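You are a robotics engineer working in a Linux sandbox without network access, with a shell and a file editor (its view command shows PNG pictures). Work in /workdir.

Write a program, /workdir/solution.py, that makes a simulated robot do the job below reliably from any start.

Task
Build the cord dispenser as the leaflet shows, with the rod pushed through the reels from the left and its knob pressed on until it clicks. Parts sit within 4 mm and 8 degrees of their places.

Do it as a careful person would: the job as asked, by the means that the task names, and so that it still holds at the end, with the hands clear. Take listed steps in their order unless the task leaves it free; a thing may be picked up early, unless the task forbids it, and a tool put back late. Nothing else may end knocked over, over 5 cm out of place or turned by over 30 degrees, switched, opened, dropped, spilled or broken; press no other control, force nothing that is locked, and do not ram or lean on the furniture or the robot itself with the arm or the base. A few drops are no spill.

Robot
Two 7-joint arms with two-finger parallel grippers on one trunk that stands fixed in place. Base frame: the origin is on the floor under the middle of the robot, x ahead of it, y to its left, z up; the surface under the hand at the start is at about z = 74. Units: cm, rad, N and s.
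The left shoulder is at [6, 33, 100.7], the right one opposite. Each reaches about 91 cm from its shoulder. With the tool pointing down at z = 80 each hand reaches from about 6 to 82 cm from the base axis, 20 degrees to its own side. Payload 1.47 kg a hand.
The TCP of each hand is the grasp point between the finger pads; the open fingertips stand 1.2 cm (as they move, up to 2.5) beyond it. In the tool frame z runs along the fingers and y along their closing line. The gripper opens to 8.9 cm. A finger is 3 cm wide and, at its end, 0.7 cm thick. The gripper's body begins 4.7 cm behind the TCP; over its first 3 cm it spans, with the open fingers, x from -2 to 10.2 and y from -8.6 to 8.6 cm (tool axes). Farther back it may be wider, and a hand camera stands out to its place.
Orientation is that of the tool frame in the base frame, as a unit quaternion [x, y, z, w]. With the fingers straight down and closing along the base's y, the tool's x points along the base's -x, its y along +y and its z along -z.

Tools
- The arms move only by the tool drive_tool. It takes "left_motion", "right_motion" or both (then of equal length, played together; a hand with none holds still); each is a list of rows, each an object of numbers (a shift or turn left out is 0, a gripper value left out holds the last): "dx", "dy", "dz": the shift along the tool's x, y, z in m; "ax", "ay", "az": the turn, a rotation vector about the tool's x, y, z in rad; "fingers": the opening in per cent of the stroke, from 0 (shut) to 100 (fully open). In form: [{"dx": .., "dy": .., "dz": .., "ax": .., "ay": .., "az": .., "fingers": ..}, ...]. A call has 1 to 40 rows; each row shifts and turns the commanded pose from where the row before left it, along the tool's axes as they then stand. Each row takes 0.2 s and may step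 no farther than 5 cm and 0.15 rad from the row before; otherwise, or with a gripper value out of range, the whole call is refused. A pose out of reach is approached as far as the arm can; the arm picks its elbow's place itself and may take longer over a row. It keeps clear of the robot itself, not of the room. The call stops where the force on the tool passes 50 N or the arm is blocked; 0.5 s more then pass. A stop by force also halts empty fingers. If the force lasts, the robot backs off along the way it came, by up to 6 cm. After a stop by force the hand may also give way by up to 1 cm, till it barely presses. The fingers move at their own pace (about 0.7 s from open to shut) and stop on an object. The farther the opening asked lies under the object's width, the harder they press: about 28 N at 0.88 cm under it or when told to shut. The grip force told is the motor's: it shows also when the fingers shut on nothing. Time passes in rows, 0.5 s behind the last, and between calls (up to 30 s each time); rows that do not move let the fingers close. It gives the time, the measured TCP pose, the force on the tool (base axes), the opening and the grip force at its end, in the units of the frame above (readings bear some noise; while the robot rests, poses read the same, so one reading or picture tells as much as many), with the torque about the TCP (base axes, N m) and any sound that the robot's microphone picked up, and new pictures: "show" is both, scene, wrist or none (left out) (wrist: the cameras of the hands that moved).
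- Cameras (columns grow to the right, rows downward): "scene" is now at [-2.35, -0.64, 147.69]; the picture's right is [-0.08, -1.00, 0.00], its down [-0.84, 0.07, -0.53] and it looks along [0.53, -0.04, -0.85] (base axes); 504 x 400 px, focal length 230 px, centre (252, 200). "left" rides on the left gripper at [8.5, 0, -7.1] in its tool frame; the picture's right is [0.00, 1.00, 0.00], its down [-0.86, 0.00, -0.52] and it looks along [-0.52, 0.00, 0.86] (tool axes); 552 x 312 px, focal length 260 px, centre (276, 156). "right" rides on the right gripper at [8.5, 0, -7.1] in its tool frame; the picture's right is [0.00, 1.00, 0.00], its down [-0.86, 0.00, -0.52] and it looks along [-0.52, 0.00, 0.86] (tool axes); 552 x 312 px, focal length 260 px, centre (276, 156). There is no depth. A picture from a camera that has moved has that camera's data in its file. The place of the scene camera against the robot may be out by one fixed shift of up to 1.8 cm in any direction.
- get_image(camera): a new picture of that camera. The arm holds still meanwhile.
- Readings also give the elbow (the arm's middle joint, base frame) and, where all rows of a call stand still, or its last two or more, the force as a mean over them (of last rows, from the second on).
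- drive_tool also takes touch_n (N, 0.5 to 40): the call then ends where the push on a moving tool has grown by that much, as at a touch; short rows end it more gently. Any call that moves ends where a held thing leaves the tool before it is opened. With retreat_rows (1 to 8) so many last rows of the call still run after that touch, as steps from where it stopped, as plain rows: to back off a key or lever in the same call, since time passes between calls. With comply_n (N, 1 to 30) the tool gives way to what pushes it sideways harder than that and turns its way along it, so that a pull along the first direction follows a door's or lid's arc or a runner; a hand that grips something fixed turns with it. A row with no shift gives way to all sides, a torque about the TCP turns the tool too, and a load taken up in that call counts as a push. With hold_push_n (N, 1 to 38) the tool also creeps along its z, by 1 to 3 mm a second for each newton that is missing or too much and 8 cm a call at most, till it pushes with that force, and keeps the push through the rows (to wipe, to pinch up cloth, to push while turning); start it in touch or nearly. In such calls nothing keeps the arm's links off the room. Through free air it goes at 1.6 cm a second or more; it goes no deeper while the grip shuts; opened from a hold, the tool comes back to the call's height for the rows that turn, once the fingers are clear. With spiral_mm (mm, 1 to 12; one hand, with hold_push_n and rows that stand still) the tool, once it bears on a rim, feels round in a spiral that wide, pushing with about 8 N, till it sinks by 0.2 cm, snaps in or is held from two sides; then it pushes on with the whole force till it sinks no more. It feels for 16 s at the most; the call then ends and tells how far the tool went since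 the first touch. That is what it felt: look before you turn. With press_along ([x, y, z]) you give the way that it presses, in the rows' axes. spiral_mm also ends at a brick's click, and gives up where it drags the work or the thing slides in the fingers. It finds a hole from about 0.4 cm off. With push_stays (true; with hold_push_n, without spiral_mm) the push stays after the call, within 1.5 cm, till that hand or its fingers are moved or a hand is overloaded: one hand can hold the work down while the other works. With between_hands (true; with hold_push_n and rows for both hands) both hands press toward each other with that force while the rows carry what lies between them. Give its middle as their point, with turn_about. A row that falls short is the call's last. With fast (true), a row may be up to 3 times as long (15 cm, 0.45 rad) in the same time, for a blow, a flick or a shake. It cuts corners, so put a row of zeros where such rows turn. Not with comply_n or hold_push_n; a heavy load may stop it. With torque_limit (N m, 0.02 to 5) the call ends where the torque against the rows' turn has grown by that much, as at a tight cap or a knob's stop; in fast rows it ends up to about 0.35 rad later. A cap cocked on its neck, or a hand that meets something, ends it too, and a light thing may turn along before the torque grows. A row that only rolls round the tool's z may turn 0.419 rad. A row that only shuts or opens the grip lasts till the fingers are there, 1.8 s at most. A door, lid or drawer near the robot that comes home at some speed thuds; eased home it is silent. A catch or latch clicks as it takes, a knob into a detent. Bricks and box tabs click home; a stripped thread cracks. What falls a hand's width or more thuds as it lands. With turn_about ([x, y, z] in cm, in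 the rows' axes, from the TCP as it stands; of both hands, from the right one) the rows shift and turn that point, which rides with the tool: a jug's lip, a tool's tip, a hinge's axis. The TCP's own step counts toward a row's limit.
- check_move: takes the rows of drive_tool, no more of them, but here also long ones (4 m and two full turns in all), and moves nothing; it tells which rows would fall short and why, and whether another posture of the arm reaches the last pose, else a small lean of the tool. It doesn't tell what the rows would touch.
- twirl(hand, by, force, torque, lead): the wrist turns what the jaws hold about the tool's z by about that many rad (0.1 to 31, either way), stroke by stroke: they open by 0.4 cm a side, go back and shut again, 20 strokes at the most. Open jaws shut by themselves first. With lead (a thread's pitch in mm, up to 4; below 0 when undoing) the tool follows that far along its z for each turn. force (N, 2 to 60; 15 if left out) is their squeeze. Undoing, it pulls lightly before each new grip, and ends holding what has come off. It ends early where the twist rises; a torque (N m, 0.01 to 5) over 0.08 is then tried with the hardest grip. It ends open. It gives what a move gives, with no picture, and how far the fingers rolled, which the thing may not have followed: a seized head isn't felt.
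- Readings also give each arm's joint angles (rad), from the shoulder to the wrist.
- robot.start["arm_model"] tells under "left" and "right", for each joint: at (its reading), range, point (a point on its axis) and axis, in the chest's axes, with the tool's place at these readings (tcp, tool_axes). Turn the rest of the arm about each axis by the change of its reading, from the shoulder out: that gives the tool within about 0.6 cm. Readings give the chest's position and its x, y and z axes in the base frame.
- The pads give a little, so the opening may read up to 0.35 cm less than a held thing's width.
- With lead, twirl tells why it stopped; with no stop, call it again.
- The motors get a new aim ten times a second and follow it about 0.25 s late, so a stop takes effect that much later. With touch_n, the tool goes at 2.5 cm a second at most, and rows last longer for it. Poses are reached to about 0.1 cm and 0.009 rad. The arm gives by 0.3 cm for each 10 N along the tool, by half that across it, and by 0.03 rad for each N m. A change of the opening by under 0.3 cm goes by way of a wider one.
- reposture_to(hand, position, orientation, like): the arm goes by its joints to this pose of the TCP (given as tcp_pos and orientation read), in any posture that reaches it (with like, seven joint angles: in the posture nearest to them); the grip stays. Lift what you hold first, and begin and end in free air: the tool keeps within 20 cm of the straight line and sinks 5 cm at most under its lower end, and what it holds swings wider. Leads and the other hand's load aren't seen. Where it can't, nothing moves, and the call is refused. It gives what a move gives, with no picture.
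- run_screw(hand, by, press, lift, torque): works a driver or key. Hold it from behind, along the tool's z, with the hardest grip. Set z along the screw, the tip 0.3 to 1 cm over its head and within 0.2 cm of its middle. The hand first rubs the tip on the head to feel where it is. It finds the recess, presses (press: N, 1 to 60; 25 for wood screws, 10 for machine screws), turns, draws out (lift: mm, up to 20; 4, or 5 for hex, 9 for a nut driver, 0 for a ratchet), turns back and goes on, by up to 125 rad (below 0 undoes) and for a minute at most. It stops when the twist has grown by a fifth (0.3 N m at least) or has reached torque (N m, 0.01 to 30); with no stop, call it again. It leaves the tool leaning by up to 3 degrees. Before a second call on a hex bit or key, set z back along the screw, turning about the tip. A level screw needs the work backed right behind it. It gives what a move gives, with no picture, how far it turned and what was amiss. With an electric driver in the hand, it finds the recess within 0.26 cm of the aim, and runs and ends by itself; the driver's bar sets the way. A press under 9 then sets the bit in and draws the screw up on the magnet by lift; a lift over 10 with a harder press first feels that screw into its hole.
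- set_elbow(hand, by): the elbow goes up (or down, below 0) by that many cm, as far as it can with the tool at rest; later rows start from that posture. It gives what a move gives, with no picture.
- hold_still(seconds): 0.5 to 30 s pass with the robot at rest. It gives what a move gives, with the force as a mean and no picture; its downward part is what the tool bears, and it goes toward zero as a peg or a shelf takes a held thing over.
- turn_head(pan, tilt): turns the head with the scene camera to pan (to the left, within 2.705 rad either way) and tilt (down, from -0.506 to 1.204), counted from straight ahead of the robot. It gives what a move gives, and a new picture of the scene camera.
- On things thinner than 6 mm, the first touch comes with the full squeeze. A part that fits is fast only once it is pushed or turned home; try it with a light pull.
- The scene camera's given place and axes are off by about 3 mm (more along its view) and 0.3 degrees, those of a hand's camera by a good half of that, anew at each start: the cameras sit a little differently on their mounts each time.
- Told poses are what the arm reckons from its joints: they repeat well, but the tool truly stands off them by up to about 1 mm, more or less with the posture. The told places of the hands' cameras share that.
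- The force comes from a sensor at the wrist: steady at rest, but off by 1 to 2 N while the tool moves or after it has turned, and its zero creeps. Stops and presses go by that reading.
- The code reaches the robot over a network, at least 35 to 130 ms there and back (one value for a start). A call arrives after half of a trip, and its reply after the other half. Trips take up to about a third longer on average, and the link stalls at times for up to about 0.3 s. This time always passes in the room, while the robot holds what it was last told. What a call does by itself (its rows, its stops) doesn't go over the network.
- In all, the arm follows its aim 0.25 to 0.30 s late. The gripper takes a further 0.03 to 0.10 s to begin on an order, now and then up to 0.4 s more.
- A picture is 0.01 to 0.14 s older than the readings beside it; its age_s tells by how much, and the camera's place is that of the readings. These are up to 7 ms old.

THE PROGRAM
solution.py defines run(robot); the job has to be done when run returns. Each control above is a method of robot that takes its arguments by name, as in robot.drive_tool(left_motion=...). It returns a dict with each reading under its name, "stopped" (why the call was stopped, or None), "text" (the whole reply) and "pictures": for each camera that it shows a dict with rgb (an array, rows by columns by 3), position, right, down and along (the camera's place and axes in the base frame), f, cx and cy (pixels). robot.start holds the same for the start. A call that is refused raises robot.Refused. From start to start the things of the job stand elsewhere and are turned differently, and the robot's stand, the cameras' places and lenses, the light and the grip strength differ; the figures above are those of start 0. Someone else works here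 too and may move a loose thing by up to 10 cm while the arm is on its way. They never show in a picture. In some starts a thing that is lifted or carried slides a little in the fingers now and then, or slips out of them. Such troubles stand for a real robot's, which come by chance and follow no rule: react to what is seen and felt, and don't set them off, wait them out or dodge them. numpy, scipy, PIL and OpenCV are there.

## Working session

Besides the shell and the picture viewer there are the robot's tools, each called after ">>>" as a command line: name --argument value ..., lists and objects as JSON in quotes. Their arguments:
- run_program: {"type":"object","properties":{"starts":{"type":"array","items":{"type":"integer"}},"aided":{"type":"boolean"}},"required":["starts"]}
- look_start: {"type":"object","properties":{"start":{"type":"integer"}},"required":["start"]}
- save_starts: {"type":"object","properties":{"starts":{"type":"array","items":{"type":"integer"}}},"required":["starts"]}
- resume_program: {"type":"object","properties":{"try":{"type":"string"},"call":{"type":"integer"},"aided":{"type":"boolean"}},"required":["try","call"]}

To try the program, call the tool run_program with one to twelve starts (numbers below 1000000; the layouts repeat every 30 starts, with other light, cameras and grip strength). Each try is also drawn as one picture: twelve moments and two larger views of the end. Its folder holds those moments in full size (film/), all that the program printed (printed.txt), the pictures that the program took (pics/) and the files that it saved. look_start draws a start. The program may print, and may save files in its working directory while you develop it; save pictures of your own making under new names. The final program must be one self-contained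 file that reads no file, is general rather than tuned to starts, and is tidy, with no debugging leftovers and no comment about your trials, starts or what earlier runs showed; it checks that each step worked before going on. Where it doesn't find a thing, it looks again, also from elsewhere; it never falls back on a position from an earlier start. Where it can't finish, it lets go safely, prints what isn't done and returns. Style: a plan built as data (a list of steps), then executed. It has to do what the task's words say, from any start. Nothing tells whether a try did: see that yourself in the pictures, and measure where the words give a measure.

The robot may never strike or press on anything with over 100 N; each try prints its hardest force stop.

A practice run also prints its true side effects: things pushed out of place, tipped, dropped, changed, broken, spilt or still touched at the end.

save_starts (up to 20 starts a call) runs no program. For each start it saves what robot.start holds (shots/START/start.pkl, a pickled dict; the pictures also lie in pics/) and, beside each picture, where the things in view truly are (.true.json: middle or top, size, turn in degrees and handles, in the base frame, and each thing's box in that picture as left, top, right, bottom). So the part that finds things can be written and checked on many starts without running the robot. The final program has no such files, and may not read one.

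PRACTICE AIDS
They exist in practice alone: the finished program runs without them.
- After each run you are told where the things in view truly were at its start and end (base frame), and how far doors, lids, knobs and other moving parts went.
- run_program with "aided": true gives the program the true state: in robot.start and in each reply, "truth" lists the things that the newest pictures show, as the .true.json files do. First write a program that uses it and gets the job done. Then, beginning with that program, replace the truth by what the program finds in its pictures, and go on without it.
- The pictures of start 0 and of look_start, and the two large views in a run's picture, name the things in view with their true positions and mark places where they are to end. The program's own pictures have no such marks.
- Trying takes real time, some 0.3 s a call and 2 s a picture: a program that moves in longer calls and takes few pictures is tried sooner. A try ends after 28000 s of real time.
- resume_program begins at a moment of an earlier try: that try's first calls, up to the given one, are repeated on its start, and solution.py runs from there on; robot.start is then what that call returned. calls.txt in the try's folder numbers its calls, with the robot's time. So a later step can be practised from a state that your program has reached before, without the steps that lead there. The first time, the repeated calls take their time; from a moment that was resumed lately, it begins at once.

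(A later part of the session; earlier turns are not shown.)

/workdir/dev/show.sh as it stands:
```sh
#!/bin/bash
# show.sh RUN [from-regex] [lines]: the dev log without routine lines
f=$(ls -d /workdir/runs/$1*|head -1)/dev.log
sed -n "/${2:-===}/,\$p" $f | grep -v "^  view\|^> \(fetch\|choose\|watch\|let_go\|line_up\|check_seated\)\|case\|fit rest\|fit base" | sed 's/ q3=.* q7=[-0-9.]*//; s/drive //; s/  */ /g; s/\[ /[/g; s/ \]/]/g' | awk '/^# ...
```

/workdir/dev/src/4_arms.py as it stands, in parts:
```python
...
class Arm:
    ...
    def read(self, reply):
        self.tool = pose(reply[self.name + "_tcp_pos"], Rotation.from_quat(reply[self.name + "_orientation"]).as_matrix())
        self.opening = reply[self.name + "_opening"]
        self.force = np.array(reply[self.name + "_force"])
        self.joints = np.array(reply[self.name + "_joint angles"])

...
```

>>> run_program --starts '[50,51,52,53,54,55,56,57,59,60,61,62]' --aided true

```text
start 50: the program ran to its end; ended at 568 s after 300 calls; force stops 0; side effects: none; picture: runs/031_start50/film.png
truly, at the start (base frame, cm): dispenser base middle [52.7, 6.5, 77.1], turned 82.0 degrees; divider middle [39.6, 39.0, 76.6], turned -87.0 degrees; divider middle [40.0, 32.0, 76.6], turned -87.0 degrees; red cord reel middle [35.7, -17.9, 75.5], turned 104.0 degrees; yellow cord reel middle [57.0, -9.4, 75.5], turned -90.0 degrees; blue cord reel middle [34.7, -8.0, 75.5], turned 177.0 degrees; reel rod middle [45.7, 36.9, 76.7], turned 3.0 degrees; cord comb middle [38.7, 17.5, 75.5], turned -72.0 degrees; rod knob middle [46.2, -12.9, 75.1], turned 122.0 degrees; parts rest middle [42.0, 35.6, 75.4], turned -87.0 degrees; yellow sample case middle [45.0, -32.5, 74.8], turned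 -6.0 degrees; leaflet middle [74.3, -2.2, 87.3], turned -87.0 degrees
truly, at the end (base frame, cm): dispenser base middle [53.0, 6.4, 77.1], turned -90.0 degrees; divider middle [54.2, 8.5, 77.4], turned -90.0 degrees; divider middle [54.1, 4.2, 77.4], turned -90.0 degrees; red cord reel middle [54.2, 10.5, 78.7], turned 0.0 degrees; yellow cord reel middle [54.1, 6.2, 78.7], turned 180.0 degrees; blue cord reel middle [54.1, 2.0, 78.7], turned 180.0 degrees; reel rod middle [54.1, 6.8, 78.9], turned 0.0 degrees; cord comb middle [48.7, 6.5, 77.1], turned -90.0 degrees; rod knob middle [54.1, -1.7, 78.9], turned 0.0 degrees; yellow sample case middle [45.0, -32.5, 74.8], turned -6.0 degrees; parts rest middle [42.0, 35.6, 75.4], turned -87.0 degrees; brown mailer left inner wall middle [43.7, -43.6, 74.1], turned to 0.0 degrees (shut 90.0, open 0.0); brown mailer left wall top middle [43.7, -47.0, 74.1], turned to 0.0 degrees (shut 90.0, open 0.0); brown mailer left front ear middle [35.3, -51.6, 74.1], turned to -0.0 degrees (shut 90.0, open 0.0); brown mailer left outer wall middle [43.7, -50.5, 74.1], turned to -0.0 degrees (shut 90.0, open 0.0); green sample case middle [57.0, -39.5, 74.8], turned 5.0 degrees
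truly, parts that move: brown mailer left inner wall turns from 90 (shut) to 0 (open) degrees: 0 at the start, 0 to 0 on the way, 0 at the end; brown mailer left wall top turns from 90 (shut) to 0 (open) degrees: 0 at the start, 0 to 0 on the way, 0 at the end; brown mailer left outer wall turns from 90 (shut) to 0 (open) degrees: -0 at the start, -0 to -0 on the way, -0 at the end; brown mailer left back ear turns from 90 (shut) to 0 (open) degrees: 0 at the start, 0 to 0 on the way, 0 at the end; brown mailer left front ear turns from 90 (shut) to 0 (open) degrees: -0 at the start, -0 to -0 on the way, -0 at the end
calls 300 views 91 real 1053 cpu 44

start 51: the program ran to its end; ended at 493 s after 296 calls; force stops 0; side effects: none; picture: runs/031_start51/film.png
truly, at the start (base frame, cm): dispenser base middle [58.5, 3.2, 77.1], turned -102.0 degrees; divider middle [54.7, 29.4, 76.6], turned -106.0 degrees; divider middle [52.7, 22.6, 76.6], turned -106.0 degrees; red cord reel middle [55.1, -34.6, 75.5], turned -106.0 degrees; yellow cord reel middle [71.6, -13.8, 75.5], turned 114.0 degrees; blue cord reel middle [62.1, -13.6, 75.5], turned -57.0 degrees; reel rod middle [59.7, 25.4, 76.7], turned -16.0 degrees; cord comb middle [53.2, -17.8, 75.5], turned 78.0 degrees; rod knob middle [54.7, -28.0, 75.1], turned 88.0 degrees; yellow sample case middle [60.0, -42.5, 74.8], turned -6.0 degrees; parts rest middle [55.8, 25.4, 75.4], turned -106.0 degrees; brown mailer left inner wall middle [58.7, -53.6, 74.1], turned to 0.0 degrees (shut 90.0, open 0.0); green sample case middle [72.0, -49.5, 74.8], turned 5.0 degrees; brown mailer left wall top middle [58.7, -57.0, 74.1], turned to 0.0 degrees (shut 90.0, open 0.0)
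truly, at the end (base frame, cm): dispenser base middle [58.4, 3.2, 77.1], turned -103.0 degrees; divider middle [60.1, 4.9, 77.4], turned -103.0 degrees; divider middle [59.1, 0.8, 77.4], turned -103.0 degrees; red cord reel middle [60.5, 6.8, 78.7], turned -13.0 degrees; yellow cord reel middle [59.5, 2.6, 78.7], turned 167.0 degrees; blue cord reel middle [58.6, -1.5, 78.7], turned -13.0 degrees; reel rod middle [59.6, 3.2, 78.9], turned -13.0 degrees; cord comb middle [54.3, 4.2, 77.1], turned 77.0 degrees; rod knob middle [57.7, -5.1, 78.9], turned -13.0 degrees; parts rest middle [55.7, 25.4, 75.4], turned -106.0 degrees; yellow sample case middle [60.0, -42.5, 74.8], turned -6.0 degrees; brown mailer left inner wall middle [58.7, -53.6, 74.1], turned to 0.0 degrees (shut 90.0, open 0.0); brown mailer left front ear middle [50.3, -61.6, 74.1], turned to -0.0 degrees (shut 90.0, open 0.0); brown mailer left outer wall middle [58.7, -60.5, 74.1], turned to -0.0 degrees (shut 90.0, open 0.0)
truly, parts that move: brown mailer left inner wall turns from 90 (shut) to 0 (open) degrees: 0 at the start, 0 to 0 on the way, 0 at the end; brown mailer left wall top turns from 90 (shut) to 0 (open) degrees: 0 at the start, 0 to 0 on the way, 0 at the end; brown mailer left outer wall turns from 90 (shut) to 0 (open) degrees: -0 at the start, -0 to -0 on the way, -0 at the end; brown mailer left front ear turns from 90 (shut) to 0 (open) degrees: -0 at the start, -0 to -0 on the way, -0 at the end
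calls 296 views 97 real 1025 cpu 45

start 52: the program ran to its end; ended at 507 s after 298 calls; force stops 0; side effects: none; picture: runs/031_start52/film.png
truly, at the start (base frame, cm): dispenser base middle [46.9, 3.9, 77.1], turned -94.0 degrees; divider middle [49.2, 26.6, 76.6], turned -88.0 degrees; divider middle [49.4, 19.6, 76.6], turned -88.0 degrees; red cord reel middle [39.0, -27.6, 75.5], turned -111.0 degrees; yellow cord reel middle [65.2, -17.5, 75.5], turned -78.0 degrees; blue cord reel middle [33.5, -4.4, 75.5], turned -100.0 degrees; reel rod middle [55.3, 24.4, 76.7], turned 2.0 degrees; cord comb middle [36.0, 26.7, 75.5], turned -155.0 degrees; rod knob middle [57.0, -33.3, 75.1], turned 48.0 degrees; parts rest middle [51.6, 23.1, 75.4], turned -88.0 degrees; leaflet middle [72.9, 11.6, 87.3], turned -103.0 degrees
truly, at the end (base frame, cm): dispenser base middle [46.9, 2.2, 77.1], turned -95.0 degrees; divider middle [48.2, 4.3, 77.4], turned -95.0 degrees; divider middle [47.9, 0.0, 77.4], turned -95.0 degrees; red cord reel middle [48.4, 6.1, 78.7], turned 175.0 degrees; yellow cord reel middle [48.0, 1.9, 78.7], turned -5.0 degrees; blue cord reel middle [47.7, -2.3, 78.7], turned 175.0 degrees; reel rod middle [48.1, 2.5, 78.9], turned -5.0 degrees; cord comb middle [42.7, 2.6, 77.1], turned -95.0 degrees; rod knob middle [47.4, -6.0, 78.9], turned 175.0 degrees; parts rest middle [51.6, 23.1, 75.4], turned -88.0 degrees; yellow sample case middle [45.0, -42.5, 74.8], turned -6.0 degrees; leaflet middle [72.9, 11.6, 87.3], turned -103.0 degrees; brown mailer left inner wall middle [43.7, -53.6, 74.1], turned to 0.0 degrees (shut 90.0, open 0.0); brown mailer left wall top middle [43.7, -57.0, 74.1], turned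 to 0.0 degrees (shut 90.0, open 0.0); brown mailer left outer wall middle [43.7, -60.5, 74.1], turned to -0.0 degrees (shut 90.0, open 0.0); brown mailer left front ear middle [35.3, -61.6, 74.1], turned to -0.0 degrees (shut 90.0, open 0.0)
truly, parts that move: brown mailer left inner wall turns from 90 (shut) to 0 (open) degrees: 0 at the start, 0 to 0 on the way, 0 at the end; brown mailer left wall top turns from 90 (shut) to 0 (open) degrees: 0 at the start, 0 to 0 on the way, 0 at the end; brown mailer left outer wall turns from 90 (shut) to 0 (open) degrees: -0 at the start, -0 to -0 on the way, -0 at the end; brown mailer left lid wing turns from 90 (shut) to 0 (open) degrees: 0 at the start, 0 to 0 on the way, 0 at the end; brown mailer left back ear turns from 90 (shut) to 0 (open) degrees: 0 at the start, 0 to 0 on the way, 0 at the end; brown mailer left front ear turns from 90 (shut) to 0 (open) degrees: -0 at the start, -0 to -0 on the way, -0 at the end
calls 298 views 88 real 1040 cpu 41

start 53: the program ran to its end; ended at 524 s after 315 calls; force stops 0; side effects: none; picture: runs/031_start53/film.png
truly, at the start (base frame, cm): dispenser base middle [48.5, 2.2, 77.1], turned 23.0 degrees; divider middle [44.7, 27.9, 76.6], turned -85.0 degrees; divider middle [45.4, 20.9, 76.6], turned -85.0 degrees; red cord reel middle [48.0, -33.4, 75.5], turned -65.0 degrees; yellow cord reel middle [63.0, -25.1, 75.5], turned 176.0 degrees; blue cord reel middle [52.1, -16.8, 75.5], turned -103.0 degrees; reel rod middle [50.9, 26.1, 76.7], turned 5.0 degrees; cord comb middle [34.4, -8.7, 75.5], turned -78.0 degrees; rod knob middle [59.3, -36.2, 75.1], turned -117.0 degrees; parts rest middle [47.3, 24.6, 75.4], turned -85.0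 degrees; leaflet middle [70.9, 1.8, 87.3], turned -89.0 degrees; yellow sample case middle [50.0, -42.5, 74.8], turned -6.0 degrees
truly, at the end (base frame, cm): dispenser base middle [48.6, 1.8, 77.1], turned -90.0 degrees; divider middle [49.8, 3.9, 77.4], turned -90.0 degrees; divider middle [49.8, -0.4, 77.4], turned -90.0 degrees; red cord reel middle [49.7, 5.8, 78.7], turned -180.0 degrees; yellow cord reel middle [49.8, 1.5, 78.7], turned -180.0 degrees; blue cord reel middle [49.8, -2.7, 78.7], turned -180.0 degrees; reel rod middle [49.8, 2.1, 78.9], turned 0.0 degrees; cord comb middle [44.4, 1.7, 77.1], turned -90.0 degrees; rod knob middle [49.8, -6.4, 78.9], turned 0.0 degrees; parts rest middle [47.3, 24.6, 75.4], turned -85.0 degrees; yellow sample case middle [50.0, -42.5, 74.8], turned -6.0 degrees; brown mailer left inner wall middle [48.7, -53.6, 74.1], turned to 0.0 degrees (shut 90.0, open 0.0); leaflet middle [70.9, 1.8, 87.3], turned -89.0 degrees; brown mailer left front ear middle [40.3, -61.6, 74.1], turned to -0.0 degrees (shut 90.0, open 0.0); green sample case middle [62.0, -49.5, 74.8], turned 5.0 degrees; brown mailer left outer wall middle [48.7, -60.5, 74.1], turned to -0.0 degrees (shut 90.0, open 0.0)
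truly, parts that move: brown mailer left inner wall turns from 90 (shut) to 0 (open) degrees: 0 at the start, 0 to 0 on the way, 0 at the end; brown mailer left wall top turns from 90 (shut) to 0 (open) degrees: 0 at the start, 0 to 0 on the way, 0 at the end; brown mailer left outer wall turns from 90 (shut) to 0 (open) degrees: -0 at the start, -0 to -0 on the way, -0 at the end; brown mailer left back ear turns from 90 (shut) to 0 (open) degrees: 0 at the start, 0 to 0 on the way, 0 at the end; brown mailer left front ear turns from 90 (shut) to 0 (open) degrees: -0 at the start, -0 to -0 on the way, -0 at the end; brown mailer left lid wing turns from 90 (shut) to 0 (open) degrees: 0 at the start, 0 to 0 on the way, 0 at the end
Trouble on the way to 'comb on its pins': the comb is not between the fingers.
calls 315 views 97 real 1053 cpu 46

start 54: the program ran to its end; ended at 476 s after 285 calls; force stops 0; side effects: none; picture: runs/031_start54/film.png
truly, at the start (base frame, cm): dispenser base middle [50.1, 8.8, 77.1], turned -83.0 degrees; divider middle [54.5, 35.1, 76.6], turned -62.0 degrees; divider middle [57.8, 29.0, 76.6], turned -62.0 degrees; red cord reel middle [42.9, -16.2, 75.5], turned 5.0 degrees; yellow cord reel middle [58.0, -15.4, 75.5], turned 70.0 degrees; blue cord reel middle [41.4, -6.1, 75.5], turned -77.0 degrees; reel rod middle [60.9, 35.9, 76.7], turned 28.0 degrees; cord comb middle [38.0, 22.1, 75.5], turned 103.0 degrees; rod knob middle [43.8, -25.2, 75.1], turned 110.0 degrees; parts rest middle [58.1, 33.1, 75.4], turned -62.0 degrees; yellow sample case middle [50.0, -32.5, 74.8], turned -6.0 degrees
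truly, at the end (base frame, cm): dispenser base middle [50.1, 8.5, 77.1], turned -84.0 degrees; divider middle [50.9, 10.7, 77.4], turned -84.0 degrees; divider middle [51.4, 6.5, 77.4], turned -84.0 degrees; red cord reel middle [50.8, 12.6, 78.7], turned 6.0 degrees; yellow cord reel middle [51.2, 8.4, 78.7], turned 6.0 degrees; blue cord reel middle [51.7, 4.2, 78.7], turned 6.0 degrees; reel rod middle [51.2, 9.0, 78.9], turned 6.0 degrees; cord comb middle [45.8, 8.1, 77.1], turned 96.0 degrees; rod knob middle [52.1, 0.5, 78.9], turned 6.0 degrees; yellow sample case middle [50.0, -32.5, 74.8], turned -6.0 degrees; parts rest middle [58.1, 33.1, 75.4], turned -61.0 degrees; brown mailer left inner wall middle [48.7, -43.6, 74.1], turned to 0.0 degrees (shut 90.0, open 0.0); brown mailer left front ear middle [40.2, -51.6, 74.1], turned to -0.0 degrees (shut 90.0, open 0.0); brown mailer left outer wall middle [48.7, -50.5, 74.1], turned to -0.0 degrees (shut 90.0, open 0.0); green sample case middle [62.0, -39.5, 74.8], turned 5.0 degrees; brown mailer front wall middle [40.1, -63.5, 74.1], turned to 0.0 degrees (shut 90.0, open 0.0)
truly, parts that move: brown mailer left inner wall turns from 90 (shut) to 0 (open) degrees: 0 at the start, 0 to 0 on the way, 0 at the end; brown mailer left wall top turns from 90 (shut) to 0 (open) degrees: 0 at the start, 0 to 0 on the way, 0 at the end; brown mailer left outer wall turns from 90 (shut) to 0 (open) degrees: -0 at the start, -0 to -0 on the way, -0 at the end; brown mailer left back ear turns from 90 (shut) to 0 (open) degrees: 0 at the start, 0 to 0 on the way, 0 at the end; brown mailer left front ear turns from 90 (shut) to 0 (open) degrees: -0 at the start, -0 to -0 on the way, -0 at the end; brown mailer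 front wall turns from 90 (shut) to 0 (open) degrees: 0 at the start, 0 to 0 on the way, 0 at the end
calls 285 views 87 real 986 cpu 36

start 55: the program ran to its end; ended at 536 s after 308 calls; force stops 0; side effects: none; picture: runs/031_start55/film.png
truly, at the start (base frame, cm): dispenser base middle [57.9, -5.5, 77.1], turned 9.0 degrees; divider middle [48.5, 28.2, 76.6], turned -70.0 degrees; divider middle [50.9, 21.7, 76.6], turned -70.0 degrees; red cord reel middle [36.4, -30.9, 75.5], turned -25.0 degrees; yellow cord reel middle [58.3, -22.7, 75.5], turned -135.0 degrees; blue cord reel middle [40.4, -8.7, 75.5], turned 81.0 degrees; reel rod middle [55.0, 28.0, 76.7], turned 20.0 degrees; cord comb middle [48.6, 6.7, 75.5], turned 20.0 degrees; rod knob middle [66.9, -29.1, 75.1], turned -180.0 degrees; parts rest middle [51.8, 25.7, 75.4], turned -70.0 degrees; yellow sample case middle [50.0, -42.5, 74.8], turned -6.0 degrees
truly, at the end (base frame, cm): dispenser base middle [57.8, -5.3, 77.1], turned -91.0 degrees; divider middle [59.0, -3.2, 77.4], turned -91.0 degrees; divider middle [59.0, -7.4, 77.4], turned -91.0 degrees; red cord reel middle [59.0, -1.3, 78.7], turned -1.0 degrees; yellow cord reel middle [59.0, -5.5, 78.7], turned 179.0 degrees; blue cord reel middle [59.0, -9.7, 78.7], turned -1.0 degrees; reel rod middle [59.0, -5.0, 78.9], turned -1.0 degrees; cord comb middle [53.6, -5.3, 77.1], turned 89.0 degrees; rod knob middle [58.9, -13.5, 78.9], turned 179.0 degrees; parts rest middle [51.8, 25.7, 75.4], turned -70.0 degrees; yellow sample case middle [50.0, -42.5, 74.8], turned -6.0 degrees; brown mailer left inner wall middle [48.7, -53.6, 74.1], turned to 0.0 degrees (shut 90.0, open 0.0); brown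 mailer left wall top middle [48.7, -57.0, 74.1], turned to 0.0 degrees (shut 90.0, open 0.0); brown mailer left front ear middle [40.3, -61.6, 74.1], turned to -0.0 degrees (shut 90.0, open 0.0); brown mailer left outer wall middle [48.7, -60.5, 74.1], turned to -0.0 degrees (shut 90.0, open 0.0); brown mailer left back ear middle [57.1, -61.6, 74.1], turned to 0.0 degrees (shut 90.0, open 0.0)
truly, parts that move: brown mailer left inner wall turns from 90 (shut) to 0 (open) degrees: 0 at the start, 0 to 0 on the way, 0 at the end; brown mailer left wall top turns from 90 (shut) to 0 (open) degrees: 0 at the start, 0 to 0 on the way, 0 at the end; brown mailer left front ear turns from 90 (shut) to 0 (open) degrees: -0 at the start, -0 to -0 on the way, -0 at the end; brown mailer left outer wall turns from 90 (shut) to 0 (open) degrees: -0 at the start, -0 to -0 on the way, -0 at the end; brown mailer left back ear turns from 90 (shut) to 0 (open) degrees: 0 at the start, 0 to 0 on the way, 0 at the end; brown mailer left lid wing turns from 90 (shut) to 0 (open) degrees: 0 at the start, 0 to 0 on the way, 0 at the end
calls 308 views 93 real 1070 cpu 39

start 56: the program ran to its end; ended at 503 s after 301 calls; force stops 0; side effects: none; picture: runs/031_start56/film.png
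truly, at the start (base frame, cm): dispenser base middle [48.0, -2.6, 77.1], turned -13.0 degrees; divider middle [38.1, 25.7, 76.6], turned -113.0 degrees; divider middle [35.3, 19.3, 76.6], turned -113.0 degrees; red cord reel middle [43.2, -34.8, 75.5], turned 6.0 degrees; yellow cord reel middle [47.8, -16.7, 75.5], turned -154.0 degrees; blue cord reel middle [31.4, -15.7, 75.5], turned -133.0 degrees; reel rod middle [42.7, 21.2, 76.7], turned -23.0 degrees; cord comb middle [28.3, 4.4, 75.5], turned 141.0 degrees; rod knob middle [55.8, -15.6, 75.1], turned 91.0 degrees; parts rest middle [38.8, 21.6, 75.4], turned -113.0 degrees; leaflet middle [71.8, -2.7, 87.3], turned -98.0 degrees; yellow sample case middle [40.0, -42.5, 74.8], turned -6.0 degrees
truly, at the end (base frame, cm): dispenser base middle [47.7, -0.8, 77.1], turned -91.0 degrees; divider middle [48.9, 1.3, 77.4], turned -91.0 degrees; divider middle [48.8, -3.0, 77.4], turned -91.0 degrees; red cord reel middle [49.0, 3.2, 78.7], turned -1.0 degrees; yellow cord reel middle [48.9, -1.0, 78.7], turned -1.0 degrees; blue cord reel middle [48.8, -5.2, 78.7], turned 179.0 degrees; reel rod middle [48.9, -0.5, 78.9], turned -1.0 degrees; cord comb middle [43.5, -0.7, 77.1], turned -91.0 degrees; rod knob middle [48.7, -9.0, 78.9], turned -1.0 degrees; parts rest middle [38.7, 21.7, 75.4], turned -113.0 degrees; yellow sample case middle [40.0, -42.5, 74.8], turned -6.0 degrees; brown mailer left inner wall middle [38.7, -53.6, 74.1], turned to 0.0 degrees (shut 90.0, open 0.0); green sample case middle [52.0, -49.5, 74.8], turned 5.0 degrees; brown mailer left wall top middle [38.7, -57.0, 74.1], turned to 0.0 degrees (shut 90.0, open 0.0); brown mailer left outer wall middle [38.7, -60.5, 74.1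], turned to -0.0 degrees (shut 90.0, open 0.0); leaflet middle [71.8, -2.7, 87.3], turned -98.0 degrees
truly, parts that move: brown mailer left inner wall turns from 90 (shut) to 0 (open) degrees: 0 at the start, 0 to 0 on the way, 0 at the end; brown mailer left wall top turns from 90 (shut) to 0 (open) degrees: 0 at the start, 0 to 0 on the way, 0 at the end; brown mailer left outer wall turns from 90 (shut) to 0 (open) degrees: -0 at the start, -0 to -0 on the way, -0 at the end; brown mailer left back ear turns from 90 (shut) to 0 (open) degrees: 0 at the start, 0 to 0 on the way, 0 at the end
calls 301 views 93 real 1025 cpu 38

start 57: the program ran to its end; ended at 536 s after 308 calls; force stops 0; side effects: none; picture: runs/031_start57/film.png
truly, at the start (base frame, cm): dispenser base middle [44.6, 1.3, 77.1], turned -93.0 degrees; divider middle [39.5, 34.8, 76.6], turned -97.0 degrees; divider middle [38.6, 27.9, 76.6], turned -97.0 degrees; red cord reel middle [32.0, -24.6, 75.5], turned 41.0 degrees; yellow cord reel middle [53.1, -15.6, 75.5], turned 103.0 degrees; blue cord reel middle [42.4, -16.1, 75.5], turned 71.0 degrees; reel rod middle [45.2, 31.7, 76.7], turned -7.0 degrees; cord comb middle [28.9, 6.0, 75.5], turned 75.0 degrees; rod knob middle [53.3, -26.3, 75.1], turned -169.0 degrees; parts rest middle [41.3, 31.1, 75.4], turned -97.0 degrees; leaflet middle [64.6, 13.3, 87.3], turned -96.0 degrees; yellow sample case middle [40.0, -37.5, 74.8], turned -6.0 degrees; green sample case middle [52.0, -44.5, 74.8], turned 5.0 degrees
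truly, at the end (base frame, cm): dispenser base middle [42.6, 0.8, 77.1], turned -103.0 degrees; divider middle [44.3, 2.6, 77.4], turned -103.0 degrees; divider middle [43.3, -1.6, 77.4], turned -103.0 degrees; red cord reel middle [44.6, 4.4, 78.7], turned -13.0 degrees; yellow cord reel middle [43.7, 0.3, 78.7], turned 167.0 degrees; blue cord reel middle [42.8, -3.8, 78.7], turned 168.0 degrees; reel rod middle [43.8, 0.8, 78.9], turned -13.0 degrees; cord comb middle [38.5, 1.8, 77.1], turned 77.0 degrees; rod knob middle [42.0, -7.4, 78.9], turned -12.0 degrees; yellow sample case middle [40.0, -37.5, 74.8], turned -6.0 degrees; parts rest middle [41.3, 31.1, 75.4], turned -97.0 degrees; leaflet middle [64.6, 13.3, 87.3], turned -96.0 degrees; brown mailer left inner wall middle [38.7, -48.6, 74.1], turned to 0.0 degrees (shut 90.0, open 0.0); green sample case middle [52.0, -44.5, 74.8], turned 5.0 degrees; brown mailer left wall top middle [38.7, -52.0, 74.1], turned to 0.0 degrees (shut 90.0, open 0.0); brown mailer left outer wall middle [38.7, -55.5, 74.1], turned to -0.0 degrees (shut 90.0, open 0.0)
truly, parts that move: brown mailer left inner wall turns from 90 (shut) to 0 (open) degrees: 0 at the start, 0 to 0 on the way, 0 at the end; brown mailer left wall top turns from 90 (shut) to 0 (open) degrees: 0 at the start, 0 to 0 on the way, 0 at the end; brown mailer left outer wall turns from 90 (shut) to 0 (open) degrees: -0 at the start, -0 to -0 on the way, -0 at the end; brown mailer left front ear turns from 90 (shut) to 0 (open) degrees: -0 at the start, -0 to -0 on the way, -0 at the end; brown mailer left back ear turns from 90 (shut) to 0 (open) degrees: 0 at the start, 0 to 0 on the way, 0 at the end; brown mailer left lid wing turns from 90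 (shut) to 0 (open) degrees: 0 at the start, 0 to 0 on the way, 0 at the end
calls 308 views 93 real 1085 cpu 41

start 59: the program ran to its end; ended at 498 s after 291 calls; force stops 0; side effects: none; picture: runs/031_start59/film.png
truly, at the start (base frame, cm): dispenser base middle [45.2, -0.5, 77.1], turned -90.0 degrees; divider middle [33.6, 27.1, 76.6], turned -100.0 degrees; divider middle [32.4, 20.2, 76.6], turned -100.0 degrees; red cord reel middle [46.8, -32.8, 75.5], turned 161.0 degrees; yellow cord reel middle [51.2, -15.9, 75.5], turned -108.0 degrees; blue cord reel middle [31.9, -23.8, 75.5], turned 114.0 degrees; reel rod middle [39.0, 23.8, 76.7], turned -10.0 degrees; cord comb middle [29.2, -9.6, 75.5], turned -67.0 degrees; rod knob middle [43.7, -18.2, 75.1], turned -49.0 degrees; parts rest middle [35.2, 23.3, 75.4], turned -100.0 degrees; leaflet middle [73.1, 4.5, 87.3], turned -97.0 degrees; yellow sample case middle [40.0, -42.5, 74.8], turned -6.0 degrees
truly, at the end (base frame, cm): dispenser base middle [45.3, -0.8, 77.1], turned -91.0 degrees; divider middle [46.5, 1.3, 77.4], turned -91.0 degrees; divider middle [46.4, -3.0, 77.4], turned -91.0 degrees; red cord reel middle [46.5, 3.2, 78.7], turned 179.0 degrees; yellow cord reel middle [46.4, -1.1, 78.7], turned -1.0 degrees; blue cord reel middle [46.4, -5.3, 78.7], turned -1.0 degrees; reel rod middle [46.4, -0.6, 78.9], turned -1.0 degrees; cord comb middle [41.1, -0.8, 77.1], turned -91.0 degrees; rod knob middle [46.3, -9.0, 78.9], turned -1.0 degrees; parts rest middle [35.2, 23.3, 75.4], turned -100.0 degrees; yellow sample case middle [40.0, -42.5, 74.8], turned -6.0 degrees; brown mailer left inner wall middle [38.7, -53.6, 74.1], turned to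 0.0 degrees (shut 90.0, open 0.0); green sample case middle [52.0, -49.5, 74.8], turned 5.0 degrees; brown mailer left wall top middle [38.7, -57.0, 74.1], turned to 0.0 degrees (shut 90.0, open 0.0); leaflet middle [73.1, 4.5, 87.3], turned -97.0 degrees; brown mailer left outer wall middle [38.7, -60.5, 74.1], turned to -0.0 degrees (shut 90.0, open 0.0)
truly, parts that move: brown mailer left inner wall turns from 90 (shut) to 0 (open) degrees: 0 at the start, 0 to 0 on the way, 0 at the end; brown mailer left wall top turns from 90 (shut) to 0 (open) degrees: 0 at the start, 0 to 0 on the way, 0 at the end; brown mailer left outer wall turns from 90 (shut) to 0 (open) degrees: -0 at the start, -0 to -0 on the way, -0 at the end; brown mailer left back ear turns from 90 (shut) to 0 (open) degrees: 0 at the start, 0 to 0 on the way, 0 at the end; brown mailer left lid wing turns from 90 (shut) to 0 (open) degrees: 0 at the start, 0 to 0 on the way, 0 at the end; brown mailer left front ear turns from 90 (shut) to 0 (open) degrees: -0 at the start, -0 to -0 on the way, -0 at the end
calls 291 views 91 real 1004 cpu 61

start 60: the program ran to its end; ended at 513 s after 307 calls; force stops 0; side effects: none; picture: runs/031_start60/film.png
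truly, at the start (base frame, cm): dispenser base middle [53.6, -3.4, 77.1], turned 90.0 degrees; divider middle [42.1, 25.4, 76.6], turned -93.0 degrees; divider middle [41.7, 18.4, 76.6], turned -93.0 degrees; red cord reel middle [34.4, -35.7, 75.5], turned -68.0 degrees; yellow cord reel middle [44.5, -20.8, 75.5], turned -84.0 degrees; blue cord reel middle [37.7, -11.2, 75.5], turned -90.0 degrees; reel rod middle [48.0, 22.7, 76.7], turned -3.0 degrees; cord comb middle [30.4, 0.9, 75.5], turned 109.0 degrees; rod knob middle [55.9, -22.0, 75.1], turned -111.0 degrees; parts rest middle [44.2, 21.8, 75.4], turned -93.0 degrees; yellow sample case middle [45.0, -42.5, 74.8], turned -6.0 degrees
truly, at the end (base frame, cm): dispenser base middle [53.8, -3.7, 77.1], turned -90.0 degrees; divider middle [54.9, -1.6, 77.4], turned -90.0 degrees; divider middle [55.0, -5.9, 77.4], turned -90.0 degrees; red cord reel middle [54.9, 0.3, 78.7], turned 0.0 degrees; yellow cord reel middle [54.9, -4.0, 78.7], turned -180.0 degrees; blue cord reel middle [54.9, -8.2, 78.7], turned 0.0 degrees; reel rod middle [54.9, -3.4, 78.9], turned 0.0 degrees; cord comb middle [49.6, -3.7, 77.1], turned 90.0 degrees; rod knob middle [55.0, -11.9, 78.9], turned 0.0 degrees; parts rest middle [44.0, 21.8, 75.4], turned -93.0 degrees; yellow sample case middle [45.0, -42.5, 74.8], turned -6.0 degrees; brown mailer left inner wall middle [43.7, -53.6, 74.1], turned to 0.0 degrees (shut 90.0, open 0.0); brown mailer left wall top middle [43.7, -57.0, 74.1], turned to 0.0 degrees (shut 90.0, open 0.0); green sample case middle [57.0, -49.5, 74.8], turned 5.0 degrees; brown mailer left outer wall middle [43.7, -60.5, 74.1], turned to -0.0 degrees (shut 90.0, open 0.0); brown mailer left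 front ear middle [35.3, -61.6, 74.1], turned to -0.0 degrees (shut 90.0, open 0.0)
truly, parts that move: brown mailer left inner wall turns from 90 (shut) to 0 (open) degrees: 0 at the start, 0 to 0 on the way, 0 at the end; brown mailer left wall top turns from 90 (shut) to 0 (open) degrees: 0 at the start, 0 to 0 on the way, 0 at the end; brown mailer left outer wall turns from 90 (shut) to 0 (open) degrees: -0 at the start, -0 to -0 on the way, -0 at the end; brown mailer left front ear turns from 90 (shut) to 0 (open) degrees: -0 at the start, -0 to -0 on the way, -0 at the end; brown mailer left back ear turns from 90 (shut) to 0 (open) degrees: 0 at the start, 0 to 0 on the way, 0 at the end
calls 307 views 93 real 1070 cpu 46

start 61: the program ran to its end; ended at 507 s after 301 calls; force stops 0; side effects: none; picture: runs/031_start61/film.png
truly, at the start (base frame, cm): dispenser base middle [52.8, 0.4, 77.1], turned -48.0 degrees; divider middle [44.9, 29.1, 76.6], turned -129.0 degrees; divider middle [40.5, 23.6, 76.6], turned -129.0 degrees; red cord reel middle [37.9, -18.6, 75.5], turned 32.0 degrees; yellow cord reel middle [62.8, -17.0, 75.5], turned -77.0 degrees; blue cord reel middle [53.4, -18.5, 75.5], turned 63.0 degrees; reel rod middle [48.1, 23.5, 76.7], turned -39.0 degrees; cord comb middle [32.7, -1.7, 75.5], turned -79.0 degrees; rod knob middle [63.6, -24.4, 75.1], turned 42.0 degrees; parts rest middle [44.5, 24.9, 75.4], turned -129.0 degrees; yellow sample case middle [50.0, -42.5, 74.8], turned -6.0 degrees
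truly, at the end (base frame, cm): dispenser base middle [52.9, 0.3, 77.1], turned -91.0 degrees; divider middle [54.1, 2.4, 77.4], turned -91.0 degrees; divider middle [54.0, -1.9, 77.4], turned -91.0 degrees; red cord reel middle [54.1, 4.3, 78.7], turned -1.0 degrees; yellow cord reel middle [54.0, 0.1, 78.7], turned -1.0 degrees; blue cord reel middle [53.9, -4.1, 78.7], turned -1.0 degrees; reel rod middle [54.0, 0.6, 78.9], turned -1.0 degrees; cord comb middle [48.6, 0.4, 77.1], turned -92.0 degrees; rod knob middle [53.9, -7.9, 78.9], turned -1.0 degrees; parts rest middle [44.4, 25.0, 75.4], turned -129.0 degrees; yellow sample case middle [50.0, -42.5, 74.8], turned -6.0 degrees; brown mailer left inner wall middle [48.7, -53.6, 74.1], turned to 0.0 degrees (shut 90.0, open 0.0); brown mailer left wall top middle [48.7, -57.0, 74.1], turned to 0.0 degrees (shut 90.0, open 0.0); brown mailer left front ear middle [40.3, -61.6, 74.1], turned to -0.0 degrees (shut 90.0, open 0.0); green sample case middle [62.0, -49.5, 74.8], turned 5.0 degrees; brown mailer left outer wall middle [48.7, -60.5, 74.1], turned to -0.0 degrees (shut 90.0, open 0.0)
truly, parts that move: brown mailer left inner wall turns from 90 (shut) to 0 (open) degrees: 0 at the start, 0 to 0 on the way, 0 at the end; brown mailer left wall top turns from 90 (shut) to 0 (open) degrees: 0 at the start, 0 to 0 on the way, 0 at the end; brown mailer left outer wall turns from 90 (shut) to 0 (open) degrees: -0 at the start, -0 to -0 on the way, -0 at the end; brown mailer left front ear turns from 90 (shut) to 0 (open) degrees: -0 at the start, -0 to -0 on the way, -0 at the end; brown mailer left back ear turns from 90 (shut) to 0 (open) degrees: 0 at the start, 0 to 0 on the way, 0 at the end
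calls 301 views 91 real 1095 cpu 47

start 62: the program ran to its end; ended at 537 s after 327 calls; force stops 0; side effects: none; picture: runs/031_start62/film.png
truly, at the start (base frame, cm): dispenser base middle [57.0, 4.6, 77.1], turned 25.0 degrees; divider middle [45.2, 28.8, 76.6], turned -117.0 degrees; divider middle [42.0, 22.5, 76.6], turned -117.0 degrees; red cord reel middle [44.3, -25.6, 75.5], turned -117.0 degrees; yellow cord reel middle [68.6, -18.3, 75.5], turned -126.0 degrees; blue cord reel middle [46.4, -8.9, 75.5], turned 81.0 degrees; reel rod middle [49.4, 23.9, 76.7], turned -27.0 degrees; cord comb middle [59.6, -14.9, 75.5], turned -70.0 degrees; rod knob middle [61.9, -33.4, 75.1], turned -180.0 degrees; yellow sample case middle [55.0, -37.5, 74.8], turned -6.0 degrees; parts rest middle [45.6, 24.6, 75.4], turned -117.0 degrees; brown mailer left inner wall middle [53.7, -48.6, 74.1], turned to 0.0 degrees (shut 90.0, open 0.0); brown mailer left wall top middle [53.7, -52.0, 74.1], turned to 0.0 degrees (shut 90.0, open 0.0); green sample case middle [67.0, -44.5, 74.8], turned 5.0 degrees
truly, at the end (base frame, cm): dispenser base middle [56.9, 6.3, 77.1], turned -93.0 degrees; divider middle [58.1, 8.3, 77.4], turned -93.0 degrees; divider middle [58.0, 4.1, 77.4], turned -93.0 degrees; red cord reel middle [58.3, 10.2, 78.7], turned 177.0 degrees; yellow cord reel middle [58.1, 6.0, 78.7], turned 177.0 degrees; blue cord reel middle [57.9, 1.8, 78.7], turned -3.0 degrees; reel rod middle [58.1, 6.5, 78.9], turned -3.0 degrees; cord comb middle [52.7, 6.5, 77.1], turned -93.0 degrees; parts rest middle [45.4, 24.7, 75.4], turned -117.0 degrees; yellow sample case middle [55.0, -37.5, 74.8], turned -6.0 degrees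; brown mailer left inner wall middle [53.7, -48.6, 74.1], turned to 0.0 degrees (shut 90.0, open 0.0); brown mailer left front ear middle [45.3, -56.6, 74.1], turned to -0.0 degrees (shut 90.0, open 0.0); brown mailer left outer wall middle [53.7, -55.5, 74.1], turned to -0.0 degrees (shut 90.0, open 0.0); green sample case middle [67.0, -44.5, 74.8], turned 5.0 degrees; brown mailer left back ear middle [62.1, -56.6, 74.1], turned to 0.0 degrees (shut 90.0, open 0.0)
truly, parts that move: brown mailer left inner wall turns from 90 (shut) to 0 (open) degrees: 0 at the start, 0 to 0 on the way, 0 at the end; brown mailer left wall top turns from 90 (shut) to 0 (open) degrees: 0 at the start, 0 to 0 on the way, 0 at the end; brown mailer left outer wall turns from 90 (shut) to 0 (open) degrees: -0 at the start, -0 to -0 on the way, -0 at the end; brown mailer left front ear turns from 90 (shut) to 0 (open) degrees: -0 at the start, -0 to -0 on the way, -0 at the end; brown mailer left back ear turns from 90 (shut) to 0 (open) degrees: 0 at the start, 0 to 0 on the way, 0 at the end; brown mailer left lid wing turns from 90 (shut) to 0 (open) degrees: 0 at the start, 0 to 0 on the way, 0 at the end
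Trouble on the way to 'knob on the rod': the knob is not between the fingers.
calls 327 views 104 real 1076 cpu 47
```

View /workdir/runs/031_start62/film.png

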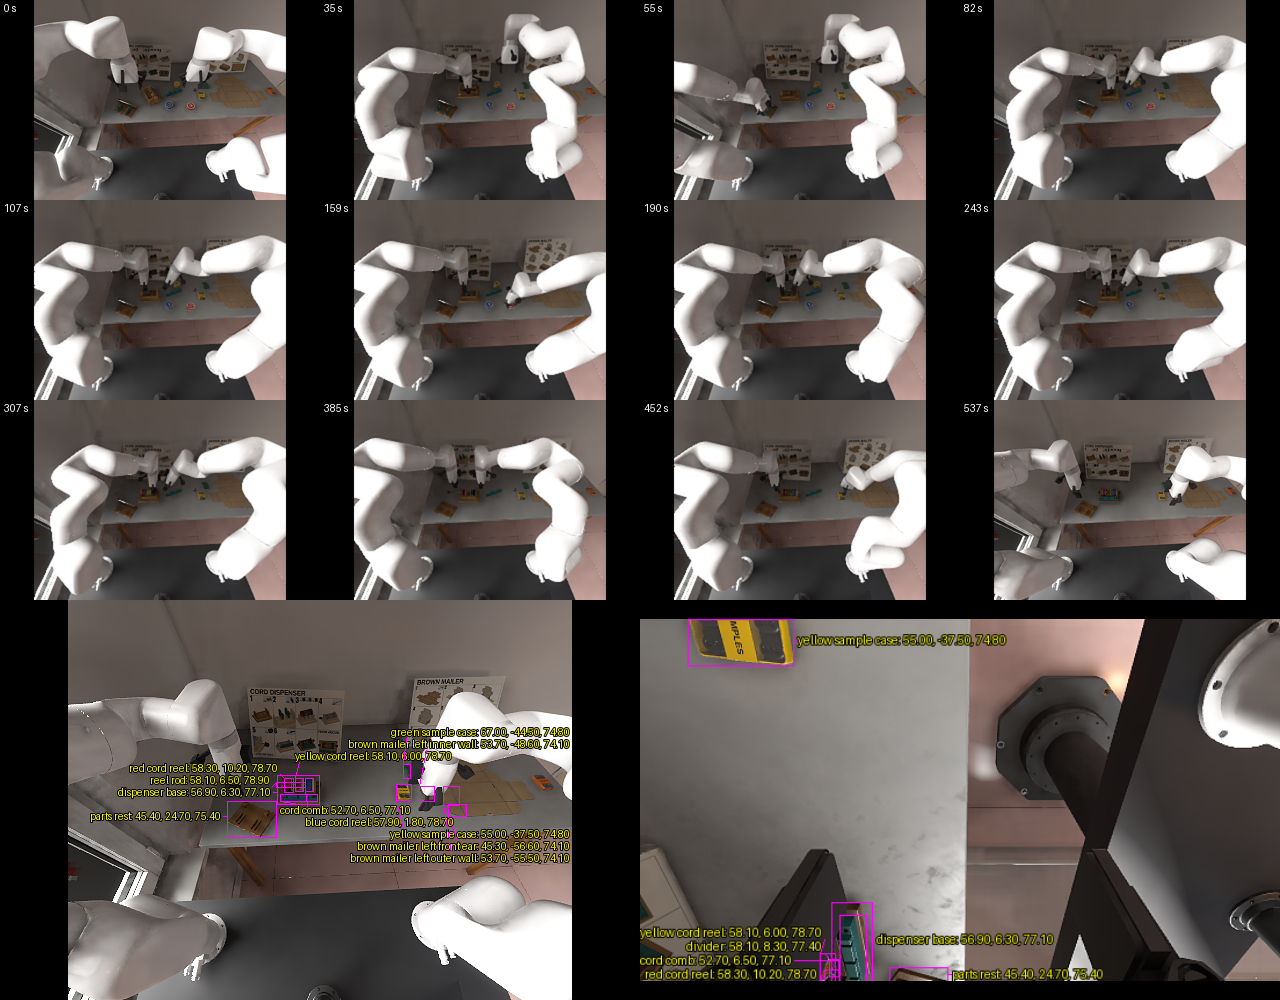

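```bash
cd /workdir; dev/show.sh 031_start62 "=== step 9" 42 | cut -c1-150; dev/show.sh 031_start53 "=== step 11" 14 | cut -c1-150
```

```text
=== step 9 knob on the rod (after call 248)
> review rod
 offset rod [-0.16 0.02 -0.01] rot [-0. -0.11 -0.05]
 reviewed rod [0.75, 0.74, 0.38] off [-0.17 -0.02 -0.02] err[0.05 -0.09 -0.03]
 way right->right z[-0.3 -0.3 -0.91] w2.2 o4.4 cpu 0.3
> pick knob
 fit knob 0.87 moved [-0.01 -0.01 0.01] err[-0.09 -0.06 -0.06]
#256 t426.9 r n14 {'touch_n': 5} p[61.95 -33.3 77.28] F[-0.3 0.3 0.6] o4.37 g0.1 
 fit knob 0.02 moved [-0.21 -0.26 -0.02] rot [-0.01 0. -0.]
!!! the knob is not between the fingers
> recover
=== step 9 knob on the rod (after call 259)
> review rod
 offset rod [-0.17 -0.02 -0.02] rot [0. -0.11 0.04]
 reviewed rod [0.73, 0.73, 0.44] off [-0.14 -0.01 -0.04] err[0.04 -0.1 -0.07]
 search knob 0.78 at [60.73 -41.72 74.] err[0.03 -0.02 -0.]
 way right->right z[0.37 -0.21 -0.9] w2.2 o4.4 cpu 0.3
> pick knob
 fit knob 0.93 moved [0.11 -0.03 -0.05] err[0.14 -0.04 -0.05]
#270 t449.3 r n14 {'touch_n': 5} p[60.57 -41.59 77.33] F[-0.1 -0.2 0.3] o4.43 g0.0 
 fit knob 0.87 moved [0.1 -0.06 0.01] rot [0.04 0.01 0.] err[0.25 -0.1 -0.04]
#275 t457.9 repos r n0 {} p[57.27 -8.37 85.35] F[0. 1. 0.] o2.16 g27.5 
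 held2 knob [0.83] first 0.83 n1 moved [0.04 -0. -0.05] nominal+ [0.04 -0. -0.05] rot [0.01 1.13 -0.01] err[-0.01 -0.07 0.02]
#281 t466.6 r n11 {'touch_n': 5} p[57.27 -8.16 79.22] F[0. -0.3 0.1] o2.16 g27.6 
#282 t468.4 r n5 {'touch_n': 5} p[57.3 -6.69 79.25] F[0.2 0.5 -0.5] o2.16 g28.4 
 held2 knob [0.71] first 0.71 n1 moved [-0.01 0.01 0.02] nominal+ [0.03 0. -0.03] rot [-0.27 1.79 0.13] err[0.02 -0.02 -0.02]
#287 t475.2 l n11 {'touch_n': 5} p[58.66 17.81 80.15] F[0.2 0.4 0.1] o0.0 g22.7 
#288 t476.7 l n4 {'touch_n': 10} p[58.61 16.77 80.07] F[-0.2 0.3 0.] o0.0 g21.5 {} 
#290 t479.7 r n8 {'touch_n': 6} p[57.42 -4.96 79.2] F[0.4 0.5 -0.3] o2.16 g28.1 
 offset knob [0.75 -0.01 -0.01] rot [-0.28 -0.08 0.19]
#291 t480.9 r n3 {'touch_n': 20} p[57.44 -4.78 79.19] F[-0.3 0.2 -0.1] o2.16 g28.3 {} 
#292 t482.4 r n4 {'touch_n': 20} p[57.47 -4.4 79.17] F[-0.4 -0.3 -0.4] o2.16 g28.2 {} 
#293 t483.6 r n3 {'touch_n': 20} p[57.51 -4.33 79.16] F[0.2 -4.2 0.8] o2.16 g27.2 {} 
#294 t485.0 r n4 {'touch_n': 20} p[57.6 -4. 79.15] F[-2. -8.4 2.1] o2.16 g28.0 {} ['heard: snap']
> review knob
 offset knob [-0.22 0.13 -0.06] rot [-0.23 -0.08 -0.03]
 reviewed knob [0.64, 0.48, 0.46] off [0.16 -0.1 -0.02] err[-0.01 -0.09 -0.02]
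=== step 11 comb on its pins (after call 299)
 way right->right z[-0. -0. -1.] w1.6 o3.8 cpu 0.1
> pick comb
#301 t498.3 repos r n0 {} p[59.71 -14.86 86.33] F[0.2 -0.4 0.1] o3.8 g0.1 
 fit comb 0.82 moved [0. -0.02 -0.03] err[0.06 -0.04 -0.03]
=== step 11 comb on its pins (after call 277)
 way right->right z[0. 0. -1.] w1.6 o3.8 cpu 0.0
> pick comb
 fit comb 0.83 moved [0.13 -0.03 0.] err[-0.02 0.08 -0.02]
#282 t465.7 r n14 {'touch_n': 5} p[34.31 -8.57 78.27] F[-0.1 -0.3 0.6] o3.71 g0.1 
 fit comb 0.13 moved [-0.04 -0.14 -0.04] rot [-0.05 -0.01 1.63] err[1.23 -5.56 -0.06]
!!! the comb is not between the fingers
> recover
=== step 11 comb on its pins (after call 284)
 search comb 0.91 at [33.04 -3.08 74.] err[-0.06 0.12 -0.]
 way right->right z[0. -0. -1.] w1.6 o3.8 cpu 0.0
> pick comb
 fit comb 0.85 moved [-0.04 -0.05 -0.02] err[-0.1 0.07 -0.02]
#293 t494.2 r n14 {'touch_n': 5} p[32.95 -3.16 78.26] F[-0.2 0.3 -0.5] o3.76 g0.0 
```

```bash
cd /workdir; cat dev/src/*.py > /tmp/final.py; python - <<'E'
import ast,re,collections
s=open('/tmp/final.py').read(); t=ast.parse(s)
words=collections.Counter(re.findall(r'[A-Za-z_][A-Za-z_0-9]*',s))
names=set()
for n in ast.walk(t):
    if isinstance(n,(ast.FunctionDef,ast.ClassDef)): names.add(n.name)
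    elif isinstance(n,ast.Name) and isinstance(n.ctx,ast.Store): names.add(n.id)
    elif isinstance(n,ast.Attribute) and isinstance(n.ctx,ast.Store): names.add(n.attr)
print('once:',[n for n in names if words[n]==1])
for f in ast.walk(t):
    if isinstance(f,ast.FunctionDef):
        st={n.id for n in ast.walk(f) if isinstance(n,ast.Name) and isinstance(n.ctx,ast.Store)}|{a.arg for a in f.args.args}
        ld={n.id for n in ast.walk(f) if isinstance(n,ast.Name) and isinstance(n.ctx,ast.Load)}
        u=st-ld-{'_','self'}
        if u: print('unused in',f.name,u)
L=s.split('\n')
for i,l in enumerate(L):
    if len(l)>120: print(i+1,len(l),l.strip()[:140])
print([i for i in range(len(L)-3) if L[i]==L[i+1]==L[i+2]==''])
E
cat dev/elb.py | head -30
```

```text
once: ['run']
323 122 return float(np.interp(opening, (0, 1.8, 3.6, 5.3, 6.2, 7.1, 8, 8.9), (2.45, 2.5, 2.43, 2.24, 2.06, 1.83, 1.55, 1.2)))
562 121 window = cv2.copyMakeBorder(self.evidence, *[pad] * 4, cv2.BORDER_CONSTANT)[y:y + h + 2 * pad, x:x + w + 2 * pad]
617 123 patches = [Patches(view, colour, lookalikes, 0.5 if shape.radius > 3 and shape.painted > 8 else 1.0) for view in views]
646 122 if -1.5 < apply(place, shape.corners)[:, 2].min() - TABLE and apply(place, shape.middle)[2] < TABLE + 11]
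654 127 return [(a, b) for _, a, b in sorted(((i + j, a, b) for i, a in enumerate(some) for j, b in enumerate(others)), key=first)]
732 122 self.tool = pose(reply[self.name + "_tcp_pos"], Rotation.from_quat(reply[self.name + "_orientation"]).as_matrix())
907 121 """Notes a part that lies on the table, or on the base and then turned as near to its seat as its looks allow."""
912 131 return self.put(name, min((place @ same for same in PARTS[name].likenesses), key=lambda p: angle(p, seat)), "base")
1105 125 grips((-0.8, 0, -1.05), Z - 0.47 * X, Y, 2 * KNOB_R, [1]) + grips((-0.9, 0, -2.1), -X, Y, 2 * KNOB_R, [-1]),
1109 122 [((x, 0, 1.5), axis, width) for x in (0, 2.2, -2.2, 4.2, -4.2) for axis, width in ((Y, 1.6), (Z, 3.0))]),
1245 122 if tool[2, 2] < -0.7 and min(self.world.room(hand), separation(hand, self.loaded(other, other.tool))) > 2:
1288 124 views = [self.look_from(arm, self.overhead(arm, x, y + aside)) for aside in ((-6, 6) if thorough else (0,))]
1383 121 for (middle, closing, width), lean, aside in itertools.product(pinches, (0, 0.4, -0.4, 0.75, -0.75), (0, 1, -1)):
1394 126 cost = picking[0] + self.settling(name, place, place @ pick.tool)[0] + abs(aside) + shallowest - depth
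1395 129 yield cost + 0.3 * np.linalg.norm(middle - shape.middle), Way(UPRIGHT, arm, pick, picking[1], None, None)
1432 123 """Takes a hand to just above this pose in a part's frame, and tells whether the part lies where it was thought."""
1571 123 """For a part that is held like this and is to settle in a stance: the cost, the hand's turn and the whole turn."""
1599 125 for spot, yaw in itertools.product(world.open_spots(name, near[:3, 3], shape.radius + 4)[:40], (0, 1, -1, 2, -2, 3)):
1687 128 return (abs(wrap(heading(place) + PI / 2)) < 0.3 + 0.1 * (margin < 0) and place[1, 3] < world.wall - 33 - min(margin, 0)
1850 121 self.body.drive(arm, [arm.aim], still=2, hold_push_n=8, spiral_mm=3, press_along=(-arm.tool[2, :3]).tolist())
1892 125 course = world.place("base") @ hole @ (pose(aside) if depth < 2 else turn(np.cross(X, aside), 1 / max(depth, 7)))
[699]
import pickle,glob,numpy as np,json,sys
np.set_printoptions(precision=1,suppress=True,linewidth=200)
for d in sorted(glob.glob('runs/02[2-9]*')+glob.glob('runs/018*')+glob.glob('runs/0[3-9]*')):
    try: calls=pickle.load(open(d+'/calls.pkl','rb')); sn=pickle.load(open(d+'/snaps.pkl','rb'))
    except Exception as e: continue
    wall=sn[max(sn)]['wall']
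    E=np.array([c[2]['left_elbow'] for c in calls])
    i=E[:,1].argmax()
    print(d,'wall %.1f'%wall,'max elbow',E[i],'tcp',np.array(calls[i][2]['left_tcp_pos']),'min x',E[:,0].min(), 'minz', E[:,2].min())
    for c in calls:
        if 'blocked' in (c[2]['stopped'] or ''): print('   BLOCKED',c[2]['left_elbow'],c[2]['left_tcp_pos'],c[2]['left_joint angles'],c[2]['stopped'][:100])
```

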